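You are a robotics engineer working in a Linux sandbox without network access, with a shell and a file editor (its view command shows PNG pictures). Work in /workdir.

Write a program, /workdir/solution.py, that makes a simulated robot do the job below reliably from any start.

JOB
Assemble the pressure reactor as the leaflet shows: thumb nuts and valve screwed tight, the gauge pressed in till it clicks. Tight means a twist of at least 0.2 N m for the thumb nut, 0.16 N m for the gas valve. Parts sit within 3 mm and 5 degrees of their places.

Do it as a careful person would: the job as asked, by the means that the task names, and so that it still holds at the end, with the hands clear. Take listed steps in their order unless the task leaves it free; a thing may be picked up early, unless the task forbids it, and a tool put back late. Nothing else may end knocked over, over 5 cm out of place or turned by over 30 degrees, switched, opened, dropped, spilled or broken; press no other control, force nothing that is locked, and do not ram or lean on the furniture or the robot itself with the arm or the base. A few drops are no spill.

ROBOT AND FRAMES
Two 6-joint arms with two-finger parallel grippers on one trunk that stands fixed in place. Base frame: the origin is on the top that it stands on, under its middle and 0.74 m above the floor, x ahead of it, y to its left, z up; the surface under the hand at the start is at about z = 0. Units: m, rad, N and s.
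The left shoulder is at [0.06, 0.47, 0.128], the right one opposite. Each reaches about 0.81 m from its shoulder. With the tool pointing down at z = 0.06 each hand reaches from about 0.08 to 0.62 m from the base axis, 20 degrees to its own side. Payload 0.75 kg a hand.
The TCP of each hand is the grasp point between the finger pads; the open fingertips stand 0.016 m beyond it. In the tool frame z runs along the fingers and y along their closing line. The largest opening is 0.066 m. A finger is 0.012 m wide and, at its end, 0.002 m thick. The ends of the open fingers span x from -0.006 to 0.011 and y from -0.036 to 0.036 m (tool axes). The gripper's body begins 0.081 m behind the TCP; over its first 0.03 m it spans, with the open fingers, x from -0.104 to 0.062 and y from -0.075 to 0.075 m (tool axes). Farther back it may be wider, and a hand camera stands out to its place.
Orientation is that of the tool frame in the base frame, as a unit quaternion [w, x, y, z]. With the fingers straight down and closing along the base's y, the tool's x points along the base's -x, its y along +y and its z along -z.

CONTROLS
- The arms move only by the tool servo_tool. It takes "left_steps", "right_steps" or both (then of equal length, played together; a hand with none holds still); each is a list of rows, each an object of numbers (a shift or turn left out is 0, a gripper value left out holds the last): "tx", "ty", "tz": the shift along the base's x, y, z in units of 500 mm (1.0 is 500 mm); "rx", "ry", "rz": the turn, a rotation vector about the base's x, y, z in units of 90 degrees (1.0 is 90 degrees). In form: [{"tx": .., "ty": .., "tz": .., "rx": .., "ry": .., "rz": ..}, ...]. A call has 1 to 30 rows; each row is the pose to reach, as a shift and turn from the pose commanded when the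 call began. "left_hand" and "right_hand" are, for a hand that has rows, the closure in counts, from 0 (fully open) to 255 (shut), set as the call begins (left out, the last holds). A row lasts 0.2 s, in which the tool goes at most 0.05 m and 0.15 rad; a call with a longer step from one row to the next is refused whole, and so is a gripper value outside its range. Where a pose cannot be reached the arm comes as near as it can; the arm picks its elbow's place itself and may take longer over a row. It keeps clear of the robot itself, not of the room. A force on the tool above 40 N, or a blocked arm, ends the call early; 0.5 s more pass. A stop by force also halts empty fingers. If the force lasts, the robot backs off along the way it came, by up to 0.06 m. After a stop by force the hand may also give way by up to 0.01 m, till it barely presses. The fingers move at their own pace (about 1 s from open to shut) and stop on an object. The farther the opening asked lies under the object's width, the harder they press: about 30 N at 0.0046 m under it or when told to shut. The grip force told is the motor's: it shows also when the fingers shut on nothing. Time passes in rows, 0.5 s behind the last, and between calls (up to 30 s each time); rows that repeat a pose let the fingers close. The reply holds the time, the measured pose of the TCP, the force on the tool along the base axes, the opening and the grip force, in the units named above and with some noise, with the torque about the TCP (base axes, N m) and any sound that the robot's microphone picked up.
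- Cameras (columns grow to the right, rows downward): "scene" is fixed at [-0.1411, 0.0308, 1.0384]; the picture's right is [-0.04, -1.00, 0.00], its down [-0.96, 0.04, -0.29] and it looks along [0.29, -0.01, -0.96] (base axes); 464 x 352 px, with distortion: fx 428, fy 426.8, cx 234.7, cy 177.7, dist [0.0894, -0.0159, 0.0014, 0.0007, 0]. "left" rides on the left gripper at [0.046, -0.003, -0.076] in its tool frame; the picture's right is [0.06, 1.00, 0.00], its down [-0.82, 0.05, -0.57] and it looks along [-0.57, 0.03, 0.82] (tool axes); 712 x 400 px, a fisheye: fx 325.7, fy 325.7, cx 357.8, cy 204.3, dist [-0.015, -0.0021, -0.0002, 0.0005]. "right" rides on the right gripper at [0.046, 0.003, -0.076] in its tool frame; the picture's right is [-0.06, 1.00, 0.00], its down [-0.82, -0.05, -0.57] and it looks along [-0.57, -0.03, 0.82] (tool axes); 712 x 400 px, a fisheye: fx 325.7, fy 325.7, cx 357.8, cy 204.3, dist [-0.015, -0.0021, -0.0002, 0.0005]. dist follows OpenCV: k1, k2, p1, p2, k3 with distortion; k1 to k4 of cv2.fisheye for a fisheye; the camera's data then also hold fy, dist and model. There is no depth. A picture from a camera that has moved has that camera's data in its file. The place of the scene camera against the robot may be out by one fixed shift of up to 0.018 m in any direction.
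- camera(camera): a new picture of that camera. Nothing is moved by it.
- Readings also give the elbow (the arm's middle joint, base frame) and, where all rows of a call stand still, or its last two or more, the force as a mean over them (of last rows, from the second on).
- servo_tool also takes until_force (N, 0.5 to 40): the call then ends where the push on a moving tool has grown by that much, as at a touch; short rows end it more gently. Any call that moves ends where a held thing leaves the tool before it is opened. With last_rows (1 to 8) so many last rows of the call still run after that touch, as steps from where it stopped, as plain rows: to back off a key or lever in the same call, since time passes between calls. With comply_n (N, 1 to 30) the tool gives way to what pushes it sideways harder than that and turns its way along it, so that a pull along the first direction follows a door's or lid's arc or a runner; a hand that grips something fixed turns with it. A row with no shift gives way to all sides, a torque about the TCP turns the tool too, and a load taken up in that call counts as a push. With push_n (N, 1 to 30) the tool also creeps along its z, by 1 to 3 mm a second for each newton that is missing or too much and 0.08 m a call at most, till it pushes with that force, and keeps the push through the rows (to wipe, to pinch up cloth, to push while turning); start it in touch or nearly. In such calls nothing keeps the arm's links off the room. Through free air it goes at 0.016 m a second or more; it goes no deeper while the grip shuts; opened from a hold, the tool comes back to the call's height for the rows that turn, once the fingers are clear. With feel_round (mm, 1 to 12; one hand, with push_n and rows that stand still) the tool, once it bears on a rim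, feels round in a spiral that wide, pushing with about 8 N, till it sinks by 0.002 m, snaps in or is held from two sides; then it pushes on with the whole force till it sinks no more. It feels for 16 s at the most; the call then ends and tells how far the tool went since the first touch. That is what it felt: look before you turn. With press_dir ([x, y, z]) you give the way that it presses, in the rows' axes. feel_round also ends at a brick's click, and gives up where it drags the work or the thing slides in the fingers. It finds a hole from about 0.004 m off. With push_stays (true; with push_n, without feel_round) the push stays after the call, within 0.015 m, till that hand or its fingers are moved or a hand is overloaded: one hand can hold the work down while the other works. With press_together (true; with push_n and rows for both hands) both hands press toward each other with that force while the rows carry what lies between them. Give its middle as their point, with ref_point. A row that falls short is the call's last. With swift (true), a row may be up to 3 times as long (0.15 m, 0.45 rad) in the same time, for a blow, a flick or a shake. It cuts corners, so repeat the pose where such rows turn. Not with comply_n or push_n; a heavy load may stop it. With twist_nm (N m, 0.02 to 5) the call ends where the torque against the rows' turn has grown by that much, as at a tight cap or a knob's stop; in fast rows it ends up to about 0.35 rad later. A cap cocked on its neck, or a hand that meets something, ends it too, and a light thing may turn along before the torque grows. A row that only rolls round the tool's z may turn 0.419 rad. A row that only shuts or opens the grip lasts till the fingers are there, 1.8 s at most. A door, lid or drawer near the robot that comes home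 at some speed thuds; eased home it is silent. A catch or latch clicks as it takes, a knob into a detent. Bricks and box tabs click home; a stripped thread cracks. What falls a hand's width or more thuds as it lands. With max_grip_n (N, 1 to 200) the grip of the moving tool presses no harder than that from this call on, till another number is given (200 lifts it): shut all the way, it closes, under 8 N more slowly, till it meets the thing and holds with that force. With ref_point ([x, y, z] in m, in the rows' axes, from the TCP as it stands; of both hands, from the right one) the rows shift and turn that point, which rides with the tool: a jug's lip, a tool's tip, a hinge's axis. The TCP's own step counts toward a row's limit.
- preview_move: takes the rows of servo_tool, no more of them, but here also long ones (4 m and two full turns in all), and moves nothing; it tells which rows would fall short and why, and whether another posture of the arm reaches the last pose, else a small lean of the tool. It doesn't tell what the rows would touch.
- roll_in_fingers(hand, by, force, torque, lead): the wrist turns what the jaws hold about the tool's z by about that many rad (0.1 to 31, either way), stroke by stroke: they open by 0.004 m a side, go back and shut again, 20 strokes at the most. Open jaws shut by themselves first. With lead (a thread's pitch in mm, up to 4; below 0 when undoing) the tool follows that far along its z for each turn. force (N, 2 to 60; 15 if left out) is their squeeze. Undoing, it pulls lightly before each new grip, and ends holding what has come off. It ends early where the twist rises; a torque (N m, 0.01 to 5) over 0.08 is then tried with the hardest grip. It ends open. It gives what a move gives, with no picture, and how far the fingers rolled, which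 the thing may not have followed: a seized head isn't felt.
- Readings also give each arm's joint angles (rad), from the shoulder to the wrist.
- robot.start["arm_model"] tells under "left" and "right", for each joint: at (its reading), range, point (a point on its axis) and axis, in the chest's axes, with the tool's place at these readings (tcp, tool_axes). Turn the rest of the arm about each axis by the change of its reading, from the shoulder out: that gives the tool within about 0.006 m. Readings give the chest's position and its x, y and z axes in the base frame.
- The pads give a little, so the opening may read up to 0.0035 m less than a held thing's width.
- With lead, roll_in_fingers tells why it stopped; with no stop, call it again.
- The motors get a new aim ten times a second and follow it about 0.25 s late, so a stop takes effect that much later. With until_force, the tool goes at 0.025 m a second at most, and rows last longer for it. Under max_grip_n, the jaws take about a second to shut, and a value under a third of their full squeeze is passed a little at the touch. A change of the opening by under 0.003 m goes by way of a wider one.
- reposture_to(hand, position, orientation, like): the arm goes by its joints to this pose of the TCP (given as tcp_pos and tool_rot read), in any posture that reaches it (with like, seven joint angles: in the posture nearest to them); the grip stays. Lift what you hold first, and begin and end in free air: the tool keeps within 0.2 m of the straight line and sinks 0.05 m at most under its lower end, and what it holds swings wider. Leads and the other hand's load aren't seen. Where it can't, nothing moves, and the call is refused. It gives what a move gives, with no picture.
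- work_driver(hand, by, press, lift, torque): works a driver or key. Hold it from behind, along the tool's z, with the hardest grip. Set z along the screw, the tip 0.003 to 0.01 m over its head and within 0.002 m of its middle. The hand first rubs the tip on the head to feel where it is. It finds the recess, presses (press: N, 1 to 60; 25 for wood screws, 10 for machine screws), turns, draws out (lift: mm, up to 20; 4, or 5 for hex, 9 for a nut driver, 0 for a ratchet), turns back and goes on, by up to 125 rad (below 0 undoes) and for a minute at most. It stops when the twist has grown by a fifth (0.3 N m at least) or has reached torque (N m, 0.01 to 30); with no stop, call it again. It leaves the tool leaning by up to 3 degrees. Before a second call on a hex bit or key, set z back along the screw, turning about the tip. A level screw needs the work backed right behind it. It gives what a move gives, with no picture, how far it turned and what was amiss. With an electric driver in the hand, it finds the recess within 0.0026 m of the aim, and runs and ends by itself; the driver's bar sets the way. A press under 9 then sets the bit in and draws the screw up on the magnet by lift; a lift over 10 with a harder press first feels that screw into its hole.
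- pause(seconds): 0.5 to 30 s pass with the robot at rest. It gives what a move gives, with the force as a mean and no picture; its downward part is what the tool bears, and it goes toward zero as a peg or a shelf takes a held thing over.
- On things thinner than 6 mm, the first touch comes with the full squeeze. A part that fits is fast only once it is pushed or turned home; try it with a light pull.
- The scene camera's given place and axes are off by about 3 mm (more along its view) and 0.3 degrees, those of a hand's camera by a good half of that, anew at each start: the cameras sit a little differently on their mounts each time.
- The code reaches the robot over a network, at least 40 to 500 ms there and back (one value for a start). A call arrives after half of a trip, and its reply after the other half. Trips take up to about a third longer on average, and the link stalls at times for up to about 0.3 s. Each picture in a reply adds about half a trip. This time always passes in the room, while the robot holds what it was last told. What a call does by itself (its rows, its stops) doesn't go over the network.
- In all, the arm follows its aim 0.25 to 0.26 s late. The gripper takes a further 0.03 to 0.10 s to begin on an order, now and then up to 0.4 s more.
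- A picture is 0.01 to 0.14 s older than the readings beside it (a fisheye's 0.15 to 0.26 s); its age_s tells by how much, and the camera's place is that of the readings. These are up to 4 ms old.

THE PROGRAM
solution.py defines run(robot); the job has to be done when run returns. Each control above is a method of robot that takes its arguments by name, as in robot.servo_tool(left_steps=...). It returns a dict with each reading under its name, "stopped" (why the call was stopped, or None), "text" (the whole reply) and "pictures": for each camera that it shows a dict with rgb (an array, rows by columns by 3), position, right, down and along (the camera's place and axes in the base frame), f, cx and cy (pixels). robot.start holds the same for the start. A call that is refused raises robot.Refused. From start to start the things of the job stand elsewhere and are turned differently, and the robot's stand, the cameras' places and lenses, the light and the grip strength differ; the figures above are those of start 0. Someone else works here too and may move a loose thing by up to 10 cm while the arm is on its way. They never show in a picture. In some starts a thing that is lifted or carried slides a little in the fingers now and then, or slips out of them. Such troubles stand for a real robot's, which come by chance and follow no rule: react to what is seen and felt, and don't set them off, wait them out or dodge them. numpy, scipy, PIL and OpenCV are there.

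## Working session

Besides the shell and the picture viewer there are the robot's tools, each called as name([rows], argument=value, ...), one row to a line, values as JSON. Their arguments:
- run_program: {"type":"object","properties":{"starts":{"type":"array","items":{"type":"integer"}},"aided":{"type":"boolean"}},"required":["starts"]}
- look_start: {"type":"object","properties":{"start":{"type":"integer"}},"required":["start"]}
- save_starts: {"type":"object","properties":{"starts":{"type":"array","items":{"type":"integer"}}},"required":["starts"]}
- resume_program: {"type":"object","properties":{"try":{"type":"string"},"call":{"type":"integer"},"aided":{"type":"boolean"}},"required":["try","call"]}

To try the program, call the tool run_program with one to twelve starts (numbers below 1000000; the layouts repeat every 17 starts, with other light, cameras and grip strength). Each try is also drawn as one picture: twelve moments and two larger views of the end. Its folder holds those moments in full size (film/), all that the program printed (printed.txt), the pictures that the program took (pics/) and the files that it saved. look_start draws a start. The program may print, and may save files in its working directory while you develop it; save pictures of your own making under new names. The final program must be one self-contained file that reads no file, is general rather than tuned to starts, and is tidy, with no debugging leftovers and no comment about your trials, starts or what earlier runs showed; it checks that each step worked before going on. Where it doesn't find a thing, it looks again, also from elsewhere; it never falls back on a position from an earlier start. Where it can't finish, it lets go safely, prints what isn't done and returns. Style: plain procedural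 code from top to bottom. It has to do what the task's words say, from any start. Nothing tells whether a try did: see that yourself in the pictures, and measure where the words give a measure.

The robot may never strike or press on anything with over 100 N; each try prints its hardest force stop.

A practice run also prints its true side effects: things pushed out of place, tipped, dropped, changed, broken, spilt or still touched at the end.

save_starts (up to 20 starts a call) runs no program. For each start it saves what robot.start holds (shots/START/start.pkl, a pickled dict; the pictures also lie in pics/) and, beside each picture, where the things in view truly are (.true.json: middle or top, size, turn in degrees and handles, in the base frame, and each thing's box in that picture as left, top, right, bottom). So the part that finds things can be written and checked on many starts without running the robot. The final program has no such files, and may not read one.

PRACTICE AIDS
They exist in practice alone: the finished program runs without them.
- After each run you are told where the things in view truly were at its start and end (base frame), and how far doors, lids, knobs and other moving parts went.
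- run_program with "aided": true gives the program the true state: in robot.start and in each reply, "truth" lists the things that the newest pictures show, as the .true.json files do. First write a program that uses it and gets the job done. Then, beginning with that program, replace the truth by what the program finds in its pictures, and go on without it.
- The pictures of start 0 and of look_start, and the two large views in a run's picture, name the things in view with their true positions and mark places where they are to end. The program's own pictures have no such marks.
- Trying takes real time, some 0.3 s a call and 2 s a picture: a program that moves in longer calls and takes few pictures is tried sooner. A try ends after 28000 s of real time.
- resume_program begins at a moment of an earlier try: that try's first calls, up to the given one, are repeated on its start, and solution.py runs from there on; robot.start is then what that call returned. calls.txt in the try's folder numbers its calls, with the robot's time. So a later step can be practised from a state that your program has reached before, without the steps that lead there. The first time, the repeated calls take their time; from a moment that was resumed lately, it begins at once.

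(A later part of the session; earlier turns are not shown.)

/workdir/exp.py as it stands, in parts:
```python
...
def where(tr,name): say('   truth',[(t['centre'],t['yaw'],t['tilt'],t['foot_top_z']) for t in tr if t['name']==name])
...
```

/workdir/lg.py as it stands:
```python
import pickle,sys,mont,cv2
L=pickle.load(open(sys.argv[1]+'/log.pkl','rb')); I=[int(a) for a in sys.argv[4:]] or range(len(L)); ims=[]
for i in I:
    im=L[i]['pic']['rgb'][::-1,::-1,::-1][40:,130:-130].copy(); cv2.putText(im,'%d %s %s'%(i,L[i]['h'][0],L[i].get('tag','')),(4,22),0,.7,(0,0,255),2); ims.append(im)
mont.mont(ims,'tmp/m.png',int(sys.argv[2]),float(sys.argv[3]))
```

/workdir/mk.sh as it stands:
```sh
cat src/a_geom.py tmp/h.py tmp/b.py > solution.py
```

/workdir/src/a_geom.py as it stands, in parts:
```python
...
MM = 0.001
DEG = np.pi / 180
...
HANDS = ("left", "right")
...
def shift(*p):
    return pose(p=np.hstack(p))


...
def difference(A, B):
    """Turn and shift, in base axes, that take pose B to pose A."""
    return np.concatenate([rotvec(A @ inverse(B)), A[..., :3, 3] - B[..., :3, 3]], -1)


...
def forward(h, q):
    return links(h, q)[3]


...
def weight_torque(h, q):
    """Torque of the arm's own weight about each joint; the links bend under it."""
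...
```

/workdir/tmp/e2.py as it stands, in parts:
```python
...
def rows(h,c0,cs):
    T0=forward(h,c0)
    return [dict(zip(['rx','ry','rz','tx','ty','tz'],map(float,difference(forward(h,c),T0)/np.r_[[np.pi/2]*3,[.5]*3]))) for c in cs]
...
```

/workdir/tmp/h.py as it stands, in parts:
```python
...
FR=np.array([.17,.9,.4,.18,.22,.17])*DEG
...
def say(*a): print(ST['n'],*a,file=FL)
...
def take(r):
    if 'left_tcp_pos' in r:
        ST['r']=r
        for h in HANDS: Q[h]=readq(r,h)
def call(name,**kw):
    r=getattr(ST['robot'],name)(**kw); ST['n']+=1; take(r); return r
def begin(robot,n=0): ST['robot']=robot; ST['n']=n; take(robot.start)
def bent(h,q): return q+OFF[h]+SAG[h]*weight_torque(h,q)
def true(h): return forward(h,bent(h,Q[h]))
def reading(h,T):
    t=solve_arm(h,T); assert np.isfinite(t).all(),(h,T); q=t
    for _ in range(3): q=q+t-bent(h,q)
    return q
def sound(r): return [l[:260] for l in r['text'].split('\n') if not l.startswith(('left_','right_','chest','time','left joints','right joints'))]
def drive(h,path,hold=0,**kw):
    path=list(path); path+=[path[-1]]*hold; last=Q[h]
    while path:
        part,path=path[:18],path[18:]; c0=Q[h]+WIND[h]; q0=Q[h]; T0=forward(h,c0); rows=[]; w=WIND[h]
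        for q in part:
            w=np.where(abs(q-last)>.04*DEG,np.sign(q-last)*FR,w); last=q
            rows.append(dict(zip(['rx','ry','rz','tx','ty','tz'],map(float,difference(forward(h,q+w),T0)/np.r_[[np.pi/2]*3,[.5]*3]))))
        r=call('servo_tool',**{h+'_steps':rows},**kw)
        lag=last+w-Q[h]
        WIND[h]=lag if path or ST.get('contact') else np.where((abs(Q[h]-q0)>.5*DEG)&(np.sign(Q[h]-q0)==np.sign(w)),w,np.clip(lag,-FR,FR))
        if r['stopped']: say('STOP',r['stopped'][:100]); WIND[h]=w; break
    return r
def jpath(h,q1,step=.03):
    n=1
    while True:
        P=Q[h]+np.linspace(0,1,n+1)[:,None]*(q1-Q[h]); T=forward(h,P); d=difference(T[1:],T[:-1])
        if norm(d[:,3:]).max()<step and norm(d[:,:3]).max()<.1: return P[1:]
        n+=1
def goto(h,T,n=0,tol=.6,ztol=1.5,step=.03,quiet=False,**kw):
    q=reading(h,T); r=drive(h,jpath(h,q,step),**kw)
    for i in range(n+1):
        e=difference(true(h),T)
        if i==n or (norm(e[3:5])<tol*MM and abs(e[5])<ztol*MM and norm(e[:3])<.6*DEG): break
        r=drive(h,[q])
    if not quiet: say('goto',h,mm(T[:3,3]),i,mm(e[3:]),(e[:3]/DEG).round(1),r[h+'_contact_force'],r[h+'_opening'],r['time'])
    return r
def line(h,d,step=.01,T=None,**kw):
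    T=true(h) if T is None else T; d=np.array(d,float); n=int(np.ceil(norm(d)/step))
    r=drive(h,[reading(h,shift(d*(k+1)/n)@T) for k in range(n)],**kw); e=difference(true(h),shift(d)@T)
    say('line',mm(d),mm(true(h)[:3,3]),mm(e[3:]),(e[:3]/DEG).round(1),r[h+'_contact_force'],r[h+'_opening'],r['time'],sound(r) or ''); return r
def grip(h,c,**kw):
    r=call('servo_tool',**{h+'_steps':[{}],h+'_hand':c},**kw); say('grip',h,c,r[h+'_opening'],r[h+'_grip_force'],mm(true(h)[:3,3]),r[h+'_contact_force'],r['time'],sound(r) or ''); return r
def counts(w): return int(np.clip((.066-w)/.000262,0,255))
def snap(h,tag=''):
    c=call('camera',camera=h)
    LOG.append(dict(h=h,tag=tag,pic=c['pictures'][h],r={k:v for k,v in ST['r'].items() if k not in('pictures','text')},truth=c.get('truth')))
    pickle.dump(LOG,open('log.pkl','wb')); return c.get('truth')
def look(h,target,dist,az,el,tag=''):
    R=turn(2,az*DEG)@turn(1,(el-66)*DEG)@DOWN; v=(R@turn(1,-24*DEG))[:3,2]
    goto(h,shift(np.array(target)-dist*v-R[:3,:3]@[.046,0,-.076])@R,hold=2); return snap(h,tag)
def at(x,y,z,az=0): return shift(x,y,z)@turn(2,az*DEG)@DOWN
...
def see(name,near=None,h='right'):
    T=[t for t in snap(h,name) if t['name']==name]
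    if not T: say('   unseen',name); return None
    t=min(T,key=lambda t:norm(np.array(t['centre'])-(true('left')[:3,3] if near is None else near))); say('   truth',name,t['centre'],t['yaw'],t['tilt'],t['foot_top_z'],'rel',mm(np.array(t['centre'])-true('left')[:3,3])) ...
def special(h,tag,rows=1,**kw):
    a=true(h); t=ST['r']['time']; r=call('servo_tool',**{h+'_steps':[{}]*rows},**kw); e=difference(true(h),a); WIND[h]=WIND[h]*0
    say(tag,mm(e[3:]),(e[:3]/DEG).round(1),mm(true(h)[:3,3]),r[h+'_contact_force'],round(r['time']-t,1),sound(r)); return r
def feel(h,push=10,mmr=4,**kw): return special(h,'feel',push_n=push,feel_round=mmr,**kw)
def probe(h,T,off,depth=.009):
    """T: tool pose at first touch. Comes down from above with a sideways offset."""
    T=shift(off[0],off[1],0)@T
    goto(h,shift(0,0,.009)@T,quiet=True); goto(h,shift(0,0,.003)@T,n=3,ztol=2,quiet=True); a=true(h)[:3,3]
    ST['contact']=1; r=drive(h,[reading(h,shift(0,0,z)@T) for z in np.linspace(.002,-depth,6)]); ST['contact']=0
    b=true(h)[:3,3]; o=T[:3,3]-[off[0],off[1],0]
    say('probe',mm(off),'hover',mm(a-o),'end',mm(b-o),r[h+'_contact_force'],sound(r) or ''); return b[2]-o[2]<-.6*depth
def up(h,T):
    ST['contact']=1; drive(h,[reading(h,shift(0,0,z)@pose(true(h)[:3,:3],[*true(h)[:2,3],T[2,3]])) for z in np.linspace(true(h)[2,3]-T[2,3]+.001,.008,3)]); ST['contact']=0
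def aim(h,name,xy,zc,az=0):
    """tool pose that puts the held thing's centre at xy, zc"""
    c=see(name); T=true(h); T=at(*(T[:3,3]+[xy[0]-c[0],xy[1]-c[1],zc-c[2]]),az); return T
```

```bash
cd /workdir; cat runs/010_start4/log.txt
```

```text
1 goto right [ 200. -250.  280.] 0 [-0.3 -0.6  4.8] [ 0.4  1.3 -0.3] [1.7, 3.2, 2.3] 0.066 3.0
3 goto right [276.2 -10.1 139.9] 0 [-0.1 -4.  -7.6] [-0.3  0.2  0.1] [0.6, 0.2, 1.4] 0.066 10.5
5 goto left [379.  97. 200.] 0 [-2.7  2.  -5.1] [ 0.4  0.2 -0.2] [-4.5, 5.6, -2.5] 0.066 12.4
8 goto left [379.  97. 120.] 2 [ 1.   1.1 -1.5] [ 0.5 -0.   0.1] [-3.2, 4.6, -1.3] 0.066 15.5
9    truth white liner [0.379, 0.097, 0.046] -11.0 0 [0.0, 0.091] rel [ -1.   -1.1 -72.5]
13 goto left [379.  97.  78.] 3 [ 1.3 -2.2  0.9] [-0.4 -0.2  0. ] [2.6, -5.5, 0.3] 0.066 20.3
14 grip left 255 0.0435 22.9 [379.9  95.1  78.6] [2.9, -2.8, 0.6] 22.1 
15    truth white liner [0.379, 0.095, 0.046] -11.0 0 [0.0, 0.091] rel [ -0.9  -0.1 -32.6]
16 line [  0.   0. 140.] [380.5  92.6 213.9] [ 0.6 -2.5 -4.7] [0.2 0.2 0. ] [-5.4, 5.3, -4.6] 0.0434 26.1 
19 goto left [285.  90. 210.] 2 [1.  0.9 0.4] [-0.   0.1  0.4] [2.0, -4.7, 0.0] 0.0434 29.4
20    truth white liner [0.307, 0.092, 0.161] -12.0 34 [0.109, 0.213] rel [ 21.    1.1 -49.4]
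22 goto left [264.   88.9 214.9] 1 [-0.4  0.   0.8] [-0.1 -0.3  0.2] [2.8, -3.9, 0.2] 0.0434 31.7
23    truth white liner [0.282, 0.089, 0.165] -11.0 30 [0.112, 0.217] rel [ 18.4   0.1 -50.6]
30 probe [0. 0.] hover [1.  0.5 1.8] end [-2.4 -0.2 -2.5] [0.4, -1.7, 9.2] 
37 probe [0. 0.] hover [-1.1  0.4  2.7] end [-2.6 -1.4 -2.6] [-2.4, -0.4, 13.2] 
42 probe [0.7 0. ] hover [0.8 0.1 2.5] end [-3.9 -1.6 -4.6] [-5.4, -0.7, 15.0] 
49 probe [-0.7  0. ] hover [0.5 0.9 5.4] end [-5.5 -2.4 -5.2] [-4.3, -0.1, 13.4] 
56 probe [0.  0.7] hover [-0.2  0.8  5.5] end [-3.1 -1.7 -4.6] [-2.8, -2.0, 12.8] 
63 probe [ 0.  -0.7] hover [-0.4 -1.3  2.2] end [-0.6 -1.6 -3.1] [0.4, -4.2, 6.3] 
67 probe [1.4 0. ] hover [1.2 0.3 1.7] end [-0.8 -1.8 -3.7] [-3.5, -2.4, 13.8] 
73 probe [-1.4  0. ] hover [-1.  -0.3  4.5] end [-7.  -2.3 -6.5] [-3.4, -6.1, 12.4] 
78 probe [0.  1.4] hover [0.  1.5 2.1] end [-2.2 -1.5 -3.4] [-3.5, -3.4, 11.5] 
85 probe [ 0.  -1.4] hover [ 0.7 -2.3  4.2] end [-5.5 -2.3 -5.5] [-1.4, -3.1, 11.9] 
87    truth white liner [0.28, 0.094, 0.163] -9.0 31 [0.111, 0.216] rel [ 17.4   2.8 -50.2]
93 probe [2. 0.] hover [ 2.2 -1.3  3.1] end [ 2.4  1.3 -0.9] [1.5, -5.7, 3.3] 
94 feel [ 7.   2.  -0.7] [-2.  -0.6  0. ] [276.   93.2 206.5] [-6.0, 3.3, 6.6] 7.5 ['the left tool went since the first touch: [0.0073, 0.0017, -0.0003]']
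95    truth white liner [0.29, 0.092, 0.158] -3.0 27 [0.107, 0.209] rel [ 14.   -1.2 -48.5]
97 line [0. 0. 5.] [277.7  94.  211.5] [-0.2  0.4 -2.5] [0.1 0.  0. ] [-2.2, 3.6, -3.4] 0.043 120.5 
103 probe [0. 2.] hover [-0.5  2.8  2.1] end [ 0.2  1.1 -3.7] [-0.1, -1.3, 3.2] 
104    truth white liner [0.28, 0.092, 0.155] -4.0 25 [0.103, 0.206] rel [ 13.2   1.  -49.4]
106 line [0. 0. 5.] [267.5  90.5 220. ] [-0.  -0.3 -0.2] [-0.1 -0.  -0. ] [-2.7, 4.8, -4.1] 0.043 129.5 
110 probe [-1.5 -1.5] hover [-1.9 -1.6  2. ] end [-2.2 -1.  -2.6] [2.4, -4.9, 1.2] 
111    truth white liner [0.277, 0.09, 0.156] -4.0 25 [0.104, 0.207] rel [ 12.5   1.  -49.5]
113 line [0. 0. 5.] [263.6  93.2 216.6] [-0.7  1.7 -3. ] [ 0.4  0.1 -0. ] [-1.2, 3.7, -3.2] 0.043 136.6 
114    truth white liner [0.275, 0.095, 0.167] -4.0 24 [0.115, 0.219] rel [ 11.4   1.8 -49.6]
```

```bash
cd /workdir; cat > tmp/b.py <<'E'
def run(robot):
    begin(robot,15); h='left'
    line(h,[0,0,.17]); see('white liner'); goto(h,at(.285,.09,.245)); see('white liner'); goto(h,at(.285,.09,.21),n=2)
    T=aim(h,'white liner',C,.112+.0455); goto(h,shift(0,0,.008)@T,n=3); T=aim(h,'white liner',C,.112+.0455); snap(h,'liner')
    for o in [(0,0),(0,0),(.7,0),(-.7,0),(0,.7),(0,-.7),(1.4,0),(-1.4,0),(0,1.4),(0,-1.4)]:
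        probe(h,T,np.array(o)*MM,.007); up(h,T)
    see('white liner')
    for o in [(2,0),(0,2),(-1.5,-1.5)]:
        if not probe(h,T,np.array(o)*MM,.004): feel(h,8,4)
        see('white liner'); up(h,T); line(h,[0,0,.005])
    see('white liner')
E
sh mk.sh
```

```text
(no output)
```

resume_program(try="010_start4", call=15, aided=true)

```text
start 4: the program crashed; ended at 34 s after 13 calls; force stops 0; side effects: none; picture: runs/011_start4/film.png
truly, at the start (base frame, m): white liner middle [0.379, 0.097, 0.046], turned -11.0 degrees; liner lid middle [0.057, 0.295, 0.008], turned 80.0 degrees; red gasket middle [0.165, 0.272, 0.029], turned -84.0 degrees; reactor head middle [0.275, 0.284, 0.041], turned -84.0 degrees; thumb nut middle [0.187, -0.017, 0.016], turned -78.0 degrees; thumb nut middle [0.1, -0.01, 0.016], turned 83.0 degrees; thumb nut middle [0.344, -0.221, 0.016], turned -156.0 degrees; thumb nut middle [0.2, -0.084, 0.028], turned -131.0 degrees; gas valve middle [0.36, 0.028, 0.03], turned -113.0 degrees; pressure gauge middle [0.159, 0.083, 0.038], turned -10.0 degrees; parts board middle [0.265, -0.11, 0.012], turned -90.0 degrees; parts board middle [0.23, 0.279, 0.016], turned -84.0 degrees; leaflet middle [0.522, 0.004, 0.133], turned -90.0 degrees; yellow sample tube middle [0.257, -0.415, 0.101], turned -90.0 degrees; green sample tube middle [0.309, -0.415, 0.101], turned -90.0 degrees; red sample tube middle [0.361, -0.415, 0.101], turned -90.0 degrees
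truly, at the end (base frame, m): white liner middle [0.378, 0.095, 0.046], turned -7.0 degrees; liner lid middle [0.057, 0.295, 0.008], turned 80.0 degrees; red gasket middle [0.165, 0.272, 0.029], turned -84.0 degrees; reactor head middle [0.275, 0.284, 0.041], turned -84.0 degrees; thumb nut middle [0.187, -0.017, 0.016], turned -78.0 degrees; thumb nut middle [0.1, -0.01, 0.016], turned 83.0 degrees; thumb nut middle [0.344, -0.221, 0.016], turned -156.0 degrees; thumb nut middle [0.2, -0.084, 0.028], turned -131.0 degrees; gas valve middle [0.36, 0.028, 0.03], turned -113.0 degrees; pressure gauge middle [0.159, 0.083, 0.038], turned -10.0 degrees; parts board middle [0.265, -0.11, 0.012], turned -90.0 degrees; leaflet middle [0.522, 0.004, 0.133], turned -90.0 degrees; parts board middle [0.23, 0.279, 0.016], turned -84.0 degrees; yellow sample tube middle [0.257, -0.415, 0.101], turned -90.0 degrees; red sample tube middle [0.361, -0.415, 0.101], turned -90.0 degrees; tube holder middle [0.335, -0.415, 0.026], turned -90.0 degrees
Traceback (most recent call last):
  File "solution.py", line 236, in run
    probe(h,T,np.array(o)*MM,.007); up(h,T)
    ~~~~~^^^^^^^^^^^^^^^^^^^^^^^^^
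  File "solution.py", line 222, in probe
    goto(h,shift(0,0,.009)@T,quiet=True); goto(h,shift(0,0,.003)@T,n=3,ztol=2,quiet=True); a=true(h)[:3,3]
    ~~~~^^^^^^^^^^^^^^^^^^^^^^^^^^^^^^^^
  File "solution.py", line 188, in goto
    q=reading(h,T); r=drive(h,jpath(h,q,step),**kw)
  File "solution.py", line 165, in reading
    t=solve_arm(h,T); assert np.isfinite(t).all(),(h,T); q=t
                             ~~~~~~~~~~~~~~~~~~^^
AssertionError: ('left', array([[-1.        ,  0.        ,  0.        ,  0.09825112],
       [ 0.        ,  1.        ,  0.        ,  0.0827987 ],
       [-0.        ,  0.        , -1.        ,  0.45223455],
       [ 0.        ,  0.        ,  0.        ,  1.        ]]))
```

```bash
cd /workdir; cat runs/011_start4/log.txt
```

```text
16 STOP stopped in row 8 (left hand): the held thing left the tool; the commanded pose is now the measured o
16 line [  0.   0. 170.] [380.2  92.5 142.8] [   0.5   -2.  -104.5] [-0.5 -0.1  0.1] [1.1, -2.6, 1.2] 0.0 24.4 ['stopped in row 8 (left hand): the held thing left the tool; the commanded pose is now the measured one']
17    truth white liner [0.378, 0.095, 0.046] -7.0 0 [0.0, 0.091] rel [ -2.2   2.5 -96.8]
18 goto left [285.  90. 245.] 0 [ 1.  -1.2 -1.2] [ 0.3 -0.1  0.3] [0.1, 1.1, -2.9] 0.0 26.4
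19    truth white liner [0.378, 0.095, 0.046] -7.0 0 [0.0, 0.091] rel [  92.     6.2 -197.8]
22 goto left [285.  90. 210.] 2 [-0.5  2.6  1.1] [-0.1  0.1  0. ] [-2.7, 5.2, -2.7] 0.0 29.6
23    truth white liner [0.378, 0.095, 0.046] -7.0 0 [0.0, 0.091] rel [  93.5    2.4 -165.1]
26 goto left [191.5  87.6 330.6] 2 [-0.3  0.2  1.1] [-0.  -0.   0.1] [1.5, -6.5, 4.2] 0.0 33.6
27    truth white liner [0.378, 0.095, 0.046] -7.0 0 [0.0, 0.091] rel [ 186.7    7.2 -285.7]
```

```bash
cd /workdir; cat > tmp/b.py <<'E'
def run(robot):
    begin(robot,15); h='left'
    look('right',[.379,.097,.1],.2,80,5)
    for z in (.078,.088,.097,.07):
        for d in (.01,.02,.03):
            line(h,[0,0,d]); see('white liner')
        snap(h,'own')
        c=see('white liner'); line(h,[0,0,.047-c[2]],step=.005); grip(h,0); c=see('white liner')
        goto(h,at(c[0],c[1],.12),n=1); goto(h,at(c[0]+.001,c[1],{.078:.088,.088:.097,.097:.068,.07:.1}[z]),n=3,step=.01); grip(h,255); see('white liner')
E
sh mk.sh
```

```text
(no output)
```

resume_program(try="010_start4", call=15, aided=true)

```text
start 4: the program ran to its end; ended at 94 s after 77 calls; force stops 0; side effects: pr liner is still touched; picture: runs/012_start4/film.png
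truly, at the start (base frame, m): white liner middle [0.379, 0.097, 0.046], turned -11.0 degrees; liner lid middle [0.057, 0.295, 0.008], turned 80.0 degrees; red gasket middle [0.165, 0.272, 0.029], turned -84.0 degrees; reactor head middle [0.275, 0.284, 0.041], turned -84.0 degrees; thumb nut middle [0.187, -0.017, 0.016], turned -78.0 degrees; thumb nut middle [0.1, -0.01, 0.016], turned 83.0 degrees; thumb nut middle [0.344, -0.221, 0.016], turned -156.0 degrees; thumb nut middle [0.2, -0.084, 0.028], turned -131.0 degrees; gas valve middle [0.36, 0.028, 0.03], turned -113.0 degrees; pressure gauge middle [0.159, 0.083, 0.038], turned -10.0 degrees; parts board middle [0.265, -0.11, 0.012], turned -90.0 degrees; parts board middle [0.23, 0.279, 0.016], turned -84.0 degrees; leaflet middle [0.522, 0.004, 0.133], turned -90.0 degrees; yellow sample tube middle [0.257, -0.415, 0.101], turned -90.0 degrees; green sample tube middle [0.309, -0.415, 0.101], turned -90.0 degrees; red sample tube middle [0.361, -0.415, 0.101], turned -90.0 degrees
truly, at the end (base frame, m): white liner middle [0.375, 0.089, 0.046], turned -2.0 degrees; liner lid middle [0.057, 0.295, 0.008], turned 80.0 degrees; red gasket middle [0.165, 0.272, 0.029], turned -84.0 degrees; reactor head middle [0.275, 0.284, 0.041], turned -84.0 degrees; thumb nut middle [0.187, -0.017, 0.016], turned -78.0 degrees; thumb nut middle [0.1, -0.01, 0.016], turned 83.0 degrees; thumb nut middle [0.344, -0.221, 0.016], turned -156.0 degrees; thumb nut middle [0.2, -0.084, 0.028], turned -131.0 degrees; gas valve middle [0.36, 0.028, 0.03], turned -113.0 degrees; pressure gauge middle [0.159, 0.083, 0.038], turned -10.0 degrees; leaflet middle [0.522, 0.004, 0.133], turned -90.0 degrees; parts board middle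 [0.265, -0.11, 0.012], turned -90.0 degrees; parts board middle [0.23, 0.279, 0.016], turned -84.0 degrees
```

```bash
cd /workdir; cut -c1-170 runs/012_start4/log.txt
```

```text
16 goto right [359.8 -11.8 120.8] 0 [ 1.3 -1.2 -6.5] [-0.8  0.6  0.1] [-2.9, -2.6, 0.3] 0.066 23.8
18 line [ 0.  0. 10.] [378.6  96.   87.2] [-1.1  1.3 -0.2] [-0.1  0.1  0.1] [0.2, 0.0, -2.5] 0.0443 24.9 
19    truth white liner [0.377, 0.095, 0.046] -7.0 0 [0.0, 0.091] rel [ -1.6  -1.  -41.2]
20 line [ 0.  0. 20.] [379.6  94.7 107.6] [ 1.  -1.3  0.4] [-0. -0.  0.] [-0.8, 0.5, -3.9] 0.043 26.3 
21    truth white liner [0.378, 0.094, 0.065] -7.0 0 [0.019, 0.11] rel [ -1.6  -0.7 -42.6]
22 line [ 0.  0. 30.] [378.7  95.7 135.6] [-0.9  1.  -2.1] [ 0.1  0.  -0. ] [0.6, 0.5, -2.8] 0.043 27.9 
23    truth white liner [0.377, 0.095, 0.093] -7.0 0 [0.047, 0.138] rel [ -1.7  -0.7 -42.6]
25    truth white liner [0.377, 0.095, 0.093] -7.0 0 [0.047, 0.139] rel [ -1.7  -0.7 -42.6]
26 line [  0.   0. -46.] [378.   95.3  97. ] [-0.7 -0.4  7.4] [-0.8 -0.5 -0. ] [1.1, -0.5, 0.8] 0.043 31.6 
27 grip left 0 0.0658 0.0 [377.8  95.1  96.2] [0.7, 1.1, 0.4] 32.9 
28    truth white liner [0.377, 0.094, 0.046] -7.0 0 [0.0, 0.091] rel [ -0.8  -1.1 -50.2]
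30 goto left [377.  94. 120.] 1 [-0.6 -1.4  2.6] [-0.1  0.1 -0.3] [-4.2, 3.1, -1.9] 0.0658 35.0
34 goto left [378.  94.  88.] 3 [-0.2  0.1  0.1] [ 0.3  0.1 -0. ] [-0.7, 0.0, -1.4] 0.0658 39.2
35 grip left 255 0.0426 23.0 [376.8  93.5  88.5] [1.9, -1.7, -0.6] 41.1 
36    truth white liner [0.377, 0.093, 0.046] -7.0 0 [0.0, 0.091] rel [  0.2  -0.5 -42.5]
37 line [ 0.  0. 10.] [376.6  91.8  97.2] [-0.1 -1.7 -1.3] [0.2 0.1 0. ] [-1.8, 1.8, -3.5] 0.0426 42.2 
38    truth white liner [0.378, 0.091, 0.055] -4.0 1 [0.009, 0.101] rel [  1.4  -0.8 -42.2]
39 line [ 0.  0. 20.] [376.   92.4 110.2] [-0.7  0.6 -7. ] [0.7 0.6 0. ] [0.1, 0.9, -3.2] 0.0423 43.8 
40    truth white liner [0.377, 0.092, 0.068] -4.0 2 [0.021, 0.114] rel [  1.   -0.4 -42.2]
41 line [ 0.  0. 30.] [377.9  90.6 139.2] [ 1.9 -1.9 -1. ] [-0.1 -0.1  0. ] [-0.8, 0.0, -4.2] 0.0423 45.4 
42    truth white liner [0.378, 0.091, 0.097] -4.0 2 [0.051, 0.143] rel [  0.1   0.4 -42.2]
44    truth white liner [0.379, 0.09, 0.099] -4.0 1 [0.053, 0.145] rel [  1.1  -0.6 -40.2]
45 line [  0.   0. -52.] [375.8  91.8  95.4] [-2.1  1.2  8.2] [-0.8 -0.4 -0.1] [0.9, -1.7, 0.3] 0.0423 49.3 
46 grip left 0 0.066 0.1 [375.9  91.9  94.4] [0.0, 0.1, -0.3] 50.4 
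47    truth white liner [0.376, 0.092, 0.046] -3.0 0 [0.0, 0.091] rel [  0.1   0.1 -48.4]
49 goto left [376.  92. 120.] 1 [ 0.2 -0.4  2.4] [-0.2 -0.3 -0.1] [3.7, -4.8, 1.4] 0.066 52.8
53 goto left [377.  92.  97.] 3 [-1.3  0.  -0.1] [0.1 0.4 0.1] [1.8, -1.6, -0.3] 0.066 57.0
54 grip left 255 0.0427 22.9 [375.2  91.6  97.2] [3.0, -3.3, -0.5] 58.8 
55    truth white liner [0.376, 0.091, 0.046] -3.0 0 [0.0, 0.091] rel [  0.8  -0.6 -51.2]
56 line [ 0.  0. 10.] [375.6  91.7 103.6] [ 0.5  0.1 -3.7] [ 0.3 -0.  -0. ] [-0.8, 0.5, -3.2] 0.0427 60.0 
57    truth white liner [0.376, 0.091, 0.053] -3.0 0 [0.007, 0.098] rel [  0.4  -0.7 -50.6]
58 line [ 0.  0. 20.] [376.2  90.1 120.7] [ 0.6 -1.6 -2.9] [0.2 0.2 0.1] [1.2, 0.6, -3.1] 0.0427 61.4 
59    truth white liner [0.377, 0.09, 0.07] -3.0 0 [0.024, 0.115] rel [  0.8  -0.1 -50.7]
60 line [ 0.  0. 30.] [377.3  88.6 149.3] [ 1.1 -1.5 -1.4] [-0.1 -0.1  0.1] [-0.7, 0.6, -3.7] 0.0427 63.0 
61    truth white liner [0.378, 0.088, 0.098] -3.0 0 [0.053, 0.144] rel [  0.7  -0.6 -51.3]
63    truth white liner [0.378, 0.088, 0.099] -3.0 0 [0.053, 0.144] rel [  0.7  -0.6 -50.3]
64 line [  0.   0. -52.] [375.8  89.7 106.6] [-1.6  1.1  9.4] [-0.6 -0.4 -0.2] [0.2, -0.5, 0.6] 0.0427 66.9 
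65 grip left 0 0.0657 0.0 [375.4  90.4 105.1] [0.1, 0.0, 0.7] 68.2 
66    truth white liner [0.377, 0.089, 0.046] -2.0 0 [0.0, 0.091] rel [  1.6  -1.4 -59.1]
68 goto left [377.  89. 120.] 1 [ 1.7 -0.1  0.7] [ 0.1 -0.2  0.1] [2.6, -2.5, -0.5] 0.0657 70.3
72 goto left [378.  89.  68.] 3 [ 1.3 -0.4 -1.4] [-0.2 -0.1  0.1] [3.6, -3.3, 0.0] 0.0657 75.0
73 grip left 255 0.0427 23.1 [378.2  89.6  65.1] [2.4, -2.4, -0.7] 76.8 
74    truth white liner [0.377, 0.089, 0.046] -2.0 0 [0.0, 0.091] rel [ -1.2  -0.6 -19.1]
75 line [ 0.  0. 10.] [376.   90.   69.9] [-2.1  0.4 -5.1] [ 0.5  0.7 -0.3] [-1.0, 0.8, -2.7] 0.0427 78.0 
76    truth white liner [0.375, 0.09, 0.051] -2.0 1 [0.005, 0.097] rel [ -1.    0.  -18.9]
77 line [ 0.  0. 20.] [375.6  90.8  87.5] [-0.4  0.8 -2.4] [0.2 0.2 0. ] [-1.0, -0.2, -3.7] 0.0427 79.6 
78    truth white liner [0.375, 0.09, 0.07] -2.0 1 [0.024, 0.116] rel [ -0.6  -0.8 -17.5]
79 line [ 0.  0. 30.] [376.4  89.9 117.5] [ 0.7 -0.9  0. ] [ 0.  0. -0.] [0.4, 0.7, -3.0] 0.0427 81.2 
80    truth white liner [0.375, 0.09, 0.099] -2.0 1 [0.053, 0.145] rel [ -1.4   0.1 -18.5]
82    truth white liner [0.375, 0.09, 0.099] -2.0 1 [0.053, 0.145] rel [ -1.4   0.1 -18.5]
83 line [  0.   0. -52.] [376.9  89.2  73.8] [ 0.5 -0.7  8.3] [-0.7 -0.7 -0.1] [0.5, -1.2, 0.7] 0.0427 85.2 
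84 grip left 0 0.066 0.1 [376.5  89.4  72.6] [2.1, -1.7, 1.8] 86.5 
85    truth white liner [0.375, 0.089, 0.046] -2.0 0 [0.0, 0.091] rel [ -1.5  -0.4 -26.6]
87 goto left [375.  89. 120.] 1 [-0.9 -0.8 -0.4] [ 0.3  0.1 -0.1] [-0.5, 0.8, -2.0] 0.066 88.8
90 goto left [376.  89. 100.] 2 [0.3 0.4 0.8] [ 0.1 -0.2 -0.1] [-2.8, 4.0, -0.2] 0.066 91.8
91 grip left 255 0.0425 22.9 [375.2  89.3  99.9] [-1.8, 2.3, 0.5] 93.6 
92    truth white liner [0.375, 0.089, 0.046] -2.0 0 [0.0, 0.091] rel [ -0.2  -0.3 -53.9]
```

```bash
cd /workdir; python3 - <<'E'
s=open('tmp/h.py').read()
s=s.replace("c0=Q[h]+WIND[h];","FR=np.array([.17,0,.1,.18,.22,.17])*DEG+np.array([0,.235,.11,0,0,0])*DEG*abs(weight_torque(h,Q[h])); c0=Q[h]+WIND[h];")
open('tmp/h.py','w').write(s)
E
cat > tmp/b.py <<'E'
def run(robot):
    begin(robot,80); h='left'
    line(h,[0,0,.11]); look('right',C+Z*.12,.19,85,5); goto(h,at(.285,.09,.225)); see('white liner'); goto(h,at(.285,.09,.195),n=2)
    T=aim(h,'white liner',C,.112+.0455); goto(h,shift(0,0,.008)@T,n=3); T=aim(h,'white liner',C,.112+.0455); snap(h,'liner')
    for o in [(0,0),(0,0),(.7,0),(-.7,0),(0,.7),(0,-.7),(1.4,0),(-1.4,0),(0,1.4),(0,-1.4)]:
        probe(h,T,np.array(o)*MM,.007); up(h,T)
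    see('white liner')
    for o in [(2,0),(0,2),(-1.5,-1.5)]:
        if not probe(h,T,np.array(o)*MM,.004): feel(h,8,4)
        see('white liner'); up(h,T); line(h,[0,0,.005])
    see('white liner')
E
sh mk.sh
```

```text
(no output)
```

resume_program(try="012_start4", call=80, aided=true)

```text
start 4: the program ran to its end; ended at 205 s after 104 calls; force stops 0; side effects: pr liner is still touched; picture: runs/013_start4/film.png
truly, at the start (base frame, m): white liner middle [0.379, 0.097, 0.046], turned -11.0 degrees; liner lid middle [0.057, 0.295, 0.008], turned 80.0 degrees; red gasket middle [0.165, 0.272, 0.029], turned -84.0 degrees; reactor head middle [0.275, 0.284, 0.041], turned -84.0 degrees; thumb nut middle [0.187, -0.017, 0.016], turned -78.0 degrees; thumb nut middle [0.1, -0.01, 0.016], turned 83.0 degrees; thumb nut middle [0.344, -0.221, 0.016], turned -156.0 degrees; thumb nut middle [0.2, -0.084, 0.028], turned -131.0 degrees; gas valve middle [0.36, 0.028, 0.03], turned -113.0 degrees; pressure gauge middle [0.159, 0.083, 0.038], turned -10.0 degrees; parts board middle [0.265, -0.11, 0.012], turned -90.0 degrees; parts board middle [0.23, 0.279, 0.016], turned -84.0 degrees; leaflet middle [0.522, 0.004, 0.133], turned -90.0 degrees; yellow sample tube middle [0.257, -0.415, 0.101], turned -90.0 degrees; green sample tube middle [0.309, -0.415, 0.101], turned -90.0 degrees; red sample tube middle [0.361, -0.415, 0.101], turned -90.0 degrees
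truly, at the end (base frame, m): white liner middle [0.279, 0.091, 0.172], turned 0.0 degrees; liner lid middle [0.057, 0.295, 0.008], turned 80.0 degrees; red gasket middle [0.165, 0.272, 0.029], turned -84.0 degrees; reactor head middle [0.275, 0.284, 0.041], turned -84.0 degrees; thumb nut middle [0.187, -0.017, 0.016], turned -78.0 degrees; thumb nut middle [0.1, -0.01, 0.016], turned 83.0 degrees; thumb nut middle [0.344, -0.221, 0.016], turned -156.0 degrees; thumb nut middle [0.2, -0.084, 0.028], turned -131.0 degrees; gas valve middle [0.36, 0.028, 0.03], turned -113.0 degrees; pressure gauge middle [0.159, 0.083, 0.038], turned -10.0 degrees; parts board middle [0.265, -0.11, 0.012], turned -90.0 degrees; leaflet middle [0.522, 0.004, 0.133], turned -90.0 degrees; parts board middle [0.23, 0.279, 0.016], turned -84.0 degrees; blue sample tube middle [0.413, -0.415, 0.101], turned -90.0 degrees; tube holder middle [0.335, -0.415, 0.026], turned -90.0 degrees
```

```bash
cd /workdir; cut -c1-190 runs/013_start4/log.txt
```

```text
81 line [  0.   0. 110.] [381.   84.1 239.5] [ 4.4 -5.7 12.2] [-1.  -0.7  0.1] [-6.0, 6.5, -5.6] 0.0424 83.4 
82 goto right [276.2 -10.1 139.9] 0 [-1.2  0.6 -1.8] [-0.4  0.1 -0.2] [1.7, 2.1, -1.6] 0.066 85.3
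84 goto left [285.  90. 225.] 0 [-1.8  1.9  9.7] [-0.8 -0.8 -0.2] [3.5, -4.2, 1.2] 0.0424 87.1
85    truth white liner [0.279, 0.092, 0.211] -1.0 1 [0.165, 0.257] rel [ -4.2   0.1 -23.7]
88 goto left [285.  90. 195.] 2 [ 1.1 -1.3  1.5] [-0.6 -0.4  0.2] [3.1, -4.5, 0.9] 0.0424 90.3
89    truth white liner [0.283, 0.088, 0.174] -1.0 1 [0.129, 0.22] rel [ -3.1  -0.7 -22.5]
93 goto left [288.1  90.7 188. ] 3 [ 0.3 -0.1 -1. ] [ 0.1 -0.1  0.2] [3.6, -5.5, 0.5] 0.0424 94.3
94    truth white liner [0.285, 0.091, 0.165] -1.0 0 [0.119, 0.21] rel [ -3.4   0.4 -22.1]
100 probe [0. 0.] hover [-0.3 -0.   2.7] end [-0.4 -0.3 -6.9] [0.3, -0.8, 1.0] 
104 probe [0. 0.] hover [ 0.1 -0.2  1.9] end [-1.4  0.9 -5.2] [2.4, -4.5, 0.3] 
111 probe [0.7 0. ] hover [ 1.7 -0.5  2.5] end [ 0.  -0.3 -2.1] [2.7, -4.0, 2.5] 
118 probe [-0.7  0. ] hover [-0.6 -0.1  5. ] end [-0.5  0.4 -6.5] [2.6, -5.3, 1.4] 
122 probe [0.  0.7] hover [-0.   0.5  2.8] end [-0.3  0.8 -7.4] [1.0, -3.9, 5.4] 
126 probe [ 0.  -0.7] hover [ 0.5 -0.7  3.4] end [-0.4 -0.3 -6.8] [-1.0, 1.6, 4.1] 
133 probe [1.4 0. ] hover [ 1.4 -0.1  4.6] end [  0.3   0.3 -10.2] [1.2, -0.4, 0.9] 
140 probe [-1.4  0. ] hover [-0.7 -0.4  5.3] end [-1.9  0.4 -8.5] [3.1, 0.0, 2.0] 
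147 probe [0.  1.4] hover [-0.2  3.3  4.2] end [-0.5  0.3 -2.8] [-1.9, 3.3, 15.8] 
154 probe [ 0.  -1.4] hover [ 0.3 -1.6  2.9] end [-0.9  0.1 -2.5] [2.5, -4.1, 4.7] 
156    truth white liner [0.284, 0.09, 0.165] -1.0 1 [0.119, 0.211] rel [ -3.1  -0.5 -22.1]
162 probe [2. 0.] hover [1.4 0.2 4.4] end [ 3.5 -0.   0. ] [2.6, -4.4, 2.4] 
163 feel [ 9.2 -0.8 -1.9] [-2.  -1.3 -0.3] [301.   88.8 177.7] [-2.5, 4.5, 8.8] 13.5 ['the left tool went since the first touch: [0.0095, -0.0008, -0.0016]']
164    truth white liner [0.298, 0.088, 0.158] 0.0 1 [0.112, 0.204] rel [ -3.   -0.8 -19.7]
166 line [0. 0. 5.] [301.2  88.5 189.1] [-0.1 -0.1  0.1] [ 0.1  0.1 -0. ] [-2.5, 4.4, -3.1] 0.0424 186.8 
171 probe [0. 2.] hover [0.3 1.6 2.6] end [ 0.8  1.8 -3.7] [0.1, -3.8, 3.3] 
172    truth white liner [0.286, 0.091, 0.155] 0.0 2 [0.109, 0.202] rel [ -3.1  -0.4 -20.9]
174 line [0. 0. 5.] [289.4  93.8 188.7] [ 0.2  0.9 -0.8] [0.2 0.1 0.1] [-2.7, 3.5, -3.3] 0.0424 195.2 
180 probe [-1.5 -1.5] hover [-1.2 -1.   1.3] end [-0.1 -1.3 -3.1] [3.5, -0.6, 12.4] 
181    truth white liner [0.284, 0.089, 0.156] 0.0 5 [0.109, 0.204] rel [ -4.2   0.6 -20.4]
183 line [0. 0. 5.] [283.9  91.  191.6] [-1.2  1.7 -0.4] [0.4 0.3 0. ] [-0.3, 0.3, -3.6] 0.0425 204.2 
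184    truth white liner [0.279, 0.091, 0.172] 0.0 6 [0.123, 0.22] rel [ -4.9   0.  -19.6]
```

```bash
cd /workdir; python3 - <<'E'
s=open('tmp/h.py').read()
a=s.index('def drive('); b=s.index('def jpath')
s=s[:a]+'''CMD={}; BIAS={h:np.zeros(6) for h in HANDS}; MOV=open('mov.pkl','wb')
def friction(h): return np.array([.17,0,.1,.18,.22,.17])*DEG+np.array([0,.22,.11,0,0,0])*DEG*abs(weight_torque(h,Q[h]))
def drive(h,path,hold=0,**kw):
    path=list(path); path+=[path[-1]]*hold; last=q0=Q[h]; FR=friction(h); w=np.clip(CMD[h]-Q[h]-BIAS[h],-FR,FR)
    while path:
        part,path=path[:18],path[18:]; T0=forward(h,CMD[h]); rows=[]
        for q in part:
            w=np.where(abs(q-last)>.04*DEG,np.sign(q-last)*FR,w); last=q; CMD[h]=q+w+BIAS[h]
            rows.append(dict(zip(['rx','ry','rz','tx','ty','tz'],map(float,difference(forward(h,CMD[h]),T0)/np.r_[[np.pi/2]*3,[.5]*3]))))
        r=call('servo_tool',**{h+'_steps':rows},**kw)
        if r['stopped']: say('STOP',r['stopped'][:100]); CMD[h]=Q[h]+BIAS[h]; return r
    pickle.dump(dict(h=h,q0=q0,q=Q[h],c=CMD[h],w=w,contact=ST.get('contact'),n=ST['n']),MOV); MOV.flush()
    if not ST.get('contact'):
        lag=CMD[h]-Q[h]-BIAS[h]; went=(Q[h]-q0)*np.sign(w)
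        BIAS[h]=BIAS[h]+np.where(went>.15*DEG,(lag-w)*np.clip(went/DEG,.4,.8),.5*(lag-np.clip(lag,-FR,FR)*.9))
    return r
'''+s[b:]
s=s.replace("take(robot.start)","take(robot.start); CMD.update(Q)").replace("WIND[h]=WIND[h]*0","CMD[h]=Q[h]+BIAS[h]")
s+='''
def insert(h,T,depth,tries=8,rad=.7):
    rng=np.random.default_rng(1)
    for i in range(tries):
        if probe(h,T,rng.normal(size=2)*rad*MM*(i>0),depth): return True
        up(h,T)
    raise Exception('no entry')
def pick(h,name,x,y,z,az,w=None,**kw):
    goto(h,at(x,y,z+.1,az)); goto(h,at(x,y,z+.04,az),n=2,**({h+'_hand':counts(w)} if w else {})); snap(h,name); goto(h,at(x,y,z+.012,az),n=1,step=.01); goto(h,at(x,y,z,az),n=4,ztol=.8,step=.01)
    grip(h,255,**kw); line(h,[0,0,.03]); snap(h,name+' held')
'''
open('tmp/h.py','w').write(s)
E
cat > tmp/b.py <<'E'
OFFS=[(0,0),(0,0),(1,0),(-1,0),(0,1),(0,-1),(2,0),(-2,0),(0,2),(0,-2)]
def run(robot):
    begin(robot,156); h='left'
    T=at(.2881,.0901,.1796); insert(h,T,.009)
    ST['contact']=1; line(h,[0,0,-.032],step=.005); ST['contact']=0; see('white liner'); grip(h,counts(.052)); see('white liner'); snap(h,'liner in'); line(h,[0,0,.07]); snap(h,'liner in'); grip(h,0)
    goto(h,at(.2,.25,.2)); pick(h,'liner lid',.057,.295,.025,0)
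    line(h,[0,0,.14]); goto(h,at(.285,.09,.2)); see('liner lid'); goto(h,at(.285,.09,.165),n=2)
    z=LINER_TOP=[t for t in snap('right') if t['name']=='white liner'][0]['foot_top_z'][1]
    T=aim(h,'liner lid',C,z+.0075); goto(h,shift(0,0,.008)@T,n=3); T=aim(h,'liner lid',C,z+.0075); snap(h,'lid')
    for o in OFFS:
        probe(h,T,np.array(o)*MM,.006); up(h,T)
    see('liner lid'); print(T[:3,3])
E
sh mk.sh
```

```text
(no output)
```

resume_program(try="013_start4", call=156, aided=true)

```text
start 4: the program crashed; ended at 206 s after 38 calls; force stops 0; side effects: none; picture: runs/014_start4/film.png
truly, at the start (base frame, m): white liner middle [0.379, 0.097, 0.046], turned -11.0 degrees; liner lid middle [0.057, 0.295, 0.008], turned 80.0 degrees; red gasket middle [0.165, 0.272, 0.029], turned -84.0 degrees; reactor head middle [0.275, 0.284, 0.041], turned -84.0 degrees; thumb nut middle [0.187, -0.017, 0.016], turned -78.0 degrees; thumb nut middle [0.1, -0.01, 0.016], turned 83.0 degrees; thumb nut middle [0.344, -0.221, 0.016], turned -156.0 degrees; thumb nut middle [0.2, -0.084, 0.028], turned -131.0 degrees; gas valve middle [0.36, 0.028, 0.03], turned -113.0 degrees; pressure gauge middle [0.159, 0.083, 0.038], turned -10.0 degrees; parts board middle [0.265, -0.11, 0.012], turned -90.0 degrees; parts board middle [0.23, 0.279, 0.016], turned -84.0 degrees; leaflet middle [0.522, 0.004, 0.133], turned -90.0 degrees; yellow sample tube middle [0.257, -0.415, 0.101], turned -90.0 degrees; green sample tube middle [0.309, -0.415, 0.101], turned -90.0 degrees; red sample tube middle [0.361, -0.415, 0.101], turned -90.0 degrees
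truly, at the end (base frame, m): white liner middle [0.285, 0.09, 0.078], turned 2.0 degrees; liner lid middle [0.057, 0.295, 0.008], turned 80.0 degrees; red gasket middle [0.165, 0.272, 0.029], turned -84.0 degrees; reactor head middle [0.275, 0.284, 0.041], turned -84.0 degrees; thumb nut middle [0.187, -0.017, 0.016], turned -78.0 degrees; thumb nut middle [0.1, -0.01, 0.016], turned 83.0 degrees; thumb nut middle [0.344, -0.221, 0.016], turned -156.0 degrees; thumb nut middle [0.2, -0.084, 0.028], turned -131.0 degrees; gas valve middle [0.36, 0.028, 0.03], turned -113.0 degrees; pressure gauge middle [0.159, 0.083, 0.038], turned -10.0 degrees; parts board middle [0.265, -0.11, 0.012], turned -90.0 degrees; leaflet middle [0.522, 0.004, 0.133], turned -90.0 degrees; parts board middle [0.23, 0.279, 0.016], turned -84.0 degrees; tube holder middle [0.335, -0.415, 0.026], turned -90.0 degrees
Traceback (most recent call last):
  File "solution.py", line 253, in run
    T=aim(h,'liner lid',C,z+.0075); goto(h,shift(0,0,.008)@T,n=3); T=aim(h,'liner lid',C,z+.0075); snap(h,'lid')
                                    ~~~~^^^^^^^^^^^^^^^^^^^^^^^^^
  File "solution.py", line 192, in goto
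    q=reading(h,T); r=drive(h,jpath(h,q,step),**kw)
  File "solution.py", line 165, in reading
    t=solve_arm(h,T); assert np.isfinite(t).all(),(h,T); q=t
                             ~~~~~~~~~~~~~~~~~~^^
AssertionError: ('left', array([[-1.        ,  0.        ,  0.        ,  0.51965454],
       [ 0.        ,  1.        ,  0.        , -0.11871487],
       [-0.        ,  0.        , -1.        ,  0.29951421],
       [ 0.        ,  0.        ,  0.        ,  1.        ]]))
```

```bash
cd /workdir; cut -c1-190 runs/014_start4/log.txt; python3 lg.py runs/014_start4 4 1
```

```text
162 probe [0. 0.] hover [-1.2  0.5  4.8] end [-0.3  0.4 -6.8] [-1.0, 0.3, 1.8] 
163 line [  0.   0. -32.] [287.5  90.9 143.1] [-0.3  0.3  2.3] [-0.3 -0.2  0. ] [0.6, -1.9, 1.4] 0.0424 171.8 
164    truth white liner [0.285, 0.091, 0.12] -1.0 1 [0.074, 0.167] rel [ -2.5   0.1 -23.1]
165 grip left 53 0.0526 0.1 [287.3  91.5 141.6] [-0.4, -0.1, 2.1] 173.2 
166    truth white liner [0.285, 0.09, 0.078] 0.0 0 [0.032, 0.123] rel [ -2.3  -1.5 -63.6]
168 line [ 0.  0. 70.] [288.3  90.3 212.7] [ 1.  -1.2  1.2] [-0.3  0.1  0. ] [-3.1, 4.1, -2.6] 0.0526 176.2 
170 grip left 0 0.066 0.1 [288.3  90.4 212.7] [-1.4, 1.8, -1.7] 177.7 
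171 goto left [200. 250. 200.] 0 [-0.1 -0.3 15.6] [-0.9 -0.6 -0.1] [2.0, -2.5, 0.7] 0.066 179.8
172 goto left [ 57. 295. 125.] 0 [1.9 6.5 3.4] [ 0.2 -1.5 -0.1] [1.1, -2.4, 1.5] 0.066 182.1
175 goto left [ 57. 295.  65.] 2 [-0.   2.4 -2.4] [ 0.4  0.  -0.1] [0.2, 2.7, -1.1] 0.066 185.2
178 goto left [ 57. 295.  37.] 1 [ 0.6  2.2 14. ] [0.2 0.  0. ] [-0.8, -0.2, 2.4] 0.066 187.5
183 goto left [ 57. 295.  25.] 4 [ 0.7  2.5 25.1] [0.3 0.  0.3] [-0.3, -0.1, 1.3] 0.066 192.3
184 grip left 255 0.0002 18.1 [ 57.7 297.8  49.9] [0.4, -0.5, 0.5] 194.0 
185 line [ 0.  0. 30.] [ 57.3 274.8  78.7] [ -0.4 -22.9  -1.2] [-0.2 -0.   0.3] [-0.7, 3.4, -1.2] 0.0002 195.3 
187 line [  0.   0. 140.] [ 54.5 201.7 183.9] [ -2.8 -73.2 -34.8] [ 1.6  0.9 -0.3] [0.4, 3.0, -1.5] 0.0002 199.3 
188 goto left [285.  90. 200.] 0 [-21.9 -14.8 -71.2] [ 5.5  6.6 -2.8] [-24.1, 27.8, 9.5] 0.0002 202.1
189    truth liner lid [0.057, 0.295, 0.008] 80.0 0 [0.0, 0.015] rel [-206.1  219.8 -120.8]
192 goto left [285.  90. 165.] 2 [ 6.7 -3.7  4. ] [-0.8 -0.4  0.7] [1.8, -0.6, -0.7] 0.0002 205.4
194    truth liner lid [0.057, 0.295, 0.008] 80.0 0 [0.0, 0.015] rel [-234.7  208.7 -161. ]
```

```bash
cd /workdir; python3 - <<'E'
s=open('tmp/h.py').read()
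s=s.replace("        if r['stopped']: say('STOP'","        if sound(r): say('TEXT',sound(r),[k for k in r if not k.startswith(('left','right','chest'))])\n        if r['stopped']: say('STOP'")
s=s.replace("*.9))\n    return r","*.9))\n        if abs(BIAS[h]).max()>2.5*DEG: say('BIAS',BIAS[h]/DEG); BIAS[h]=BIAS[h]*0; CMD[h]=Q[h]\n    return r")
s=s.replace("    grip(h,255,**kw); line(h,[0,0,.03])","    assert abs(true(h)[2,3]-z)<.003; assert grip(h,255,**kw)[h+'_opening']>.005; line(h,[0,0,.03])")
open('tmp/h.py','w').write(s)
E
cat > tmp/b.py <<'E'
OFFS=[(0,0),(0,0),(1,0),(-1,0),(0,1),(0,-1),(2,0),(-2,0),(0,2),(0,-2)]
def run(robot):
    begin(robot,175); h='left'
    for az in (0,30,60,90,120,-60,-90):
        T0=forward(h,CMD[h]); T1=forward(h,reading(h,at(.057,.295,.025,az)))
        r=call('preview_move',left_steps=[dict(zip(['rx','ry','rz','tx','ty','tz'],map(float,difference(T1,T0)/np.r_[[np.pi/2]*3,[.5]*3])))]); say(az,r['text'][:400],{k:v for k,v in r.items() if k!='text'})
    goto(h,at(.057,.295,.035))
    pick(h,'liner lid',.057,.295,.025,90)
    line(h,[0,0,.14]); goto(h,at(.285,.09,.2)); see('liner lid'); goto(h,at(.285,.09,.165),n=2)
    z=.123
    T=aim(h,'liner lid',C,z+.0075); goto(h,shift(0,0,.008)@T,n=3); T=aim(h,'liner lid',C,z+.0075); snap(h,'lid')
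    for o in OFFS:
        probe(h,T,np.array(o)*MM,.006); up(h,T)
    see('liner lid'); say(T[:3,3])
    insert(h,T,.008); see('liner lid'); grip(h,counts(.052)); see('liner lid'); line(h,[0,0,.05]); snap(h,'lid on'); grip(h,0)
    goto(h,at(.2,.25,.2)); pick(h,'red gasket',.1665,.2725,.041,0)
    line(h,[0,0,.13]); goto(h,at(.285,.09,.2)); see('red gasket'); goto(h,at(.285,.09,.17),n=2)
    T=aim(h,'red gasket',C,.131+.003); goto(h,shift(0,0,.008)@T,n=3); T=aim(h,'red gasket',C,.131+.003); snap(h,'gasket');  say(T[:3,3])
    insert(h,T,.008); see('red gasket'); ST['contact']=1; line(h,[0,0,-.012],step=.004); ST['contact']=0;  see('red gasket'); grip(h,0); see('red gasket'); line(h,[0,0,.05]); snap(h,'gasket on')
E
sh mk.sh
```

```text
(no output)
```

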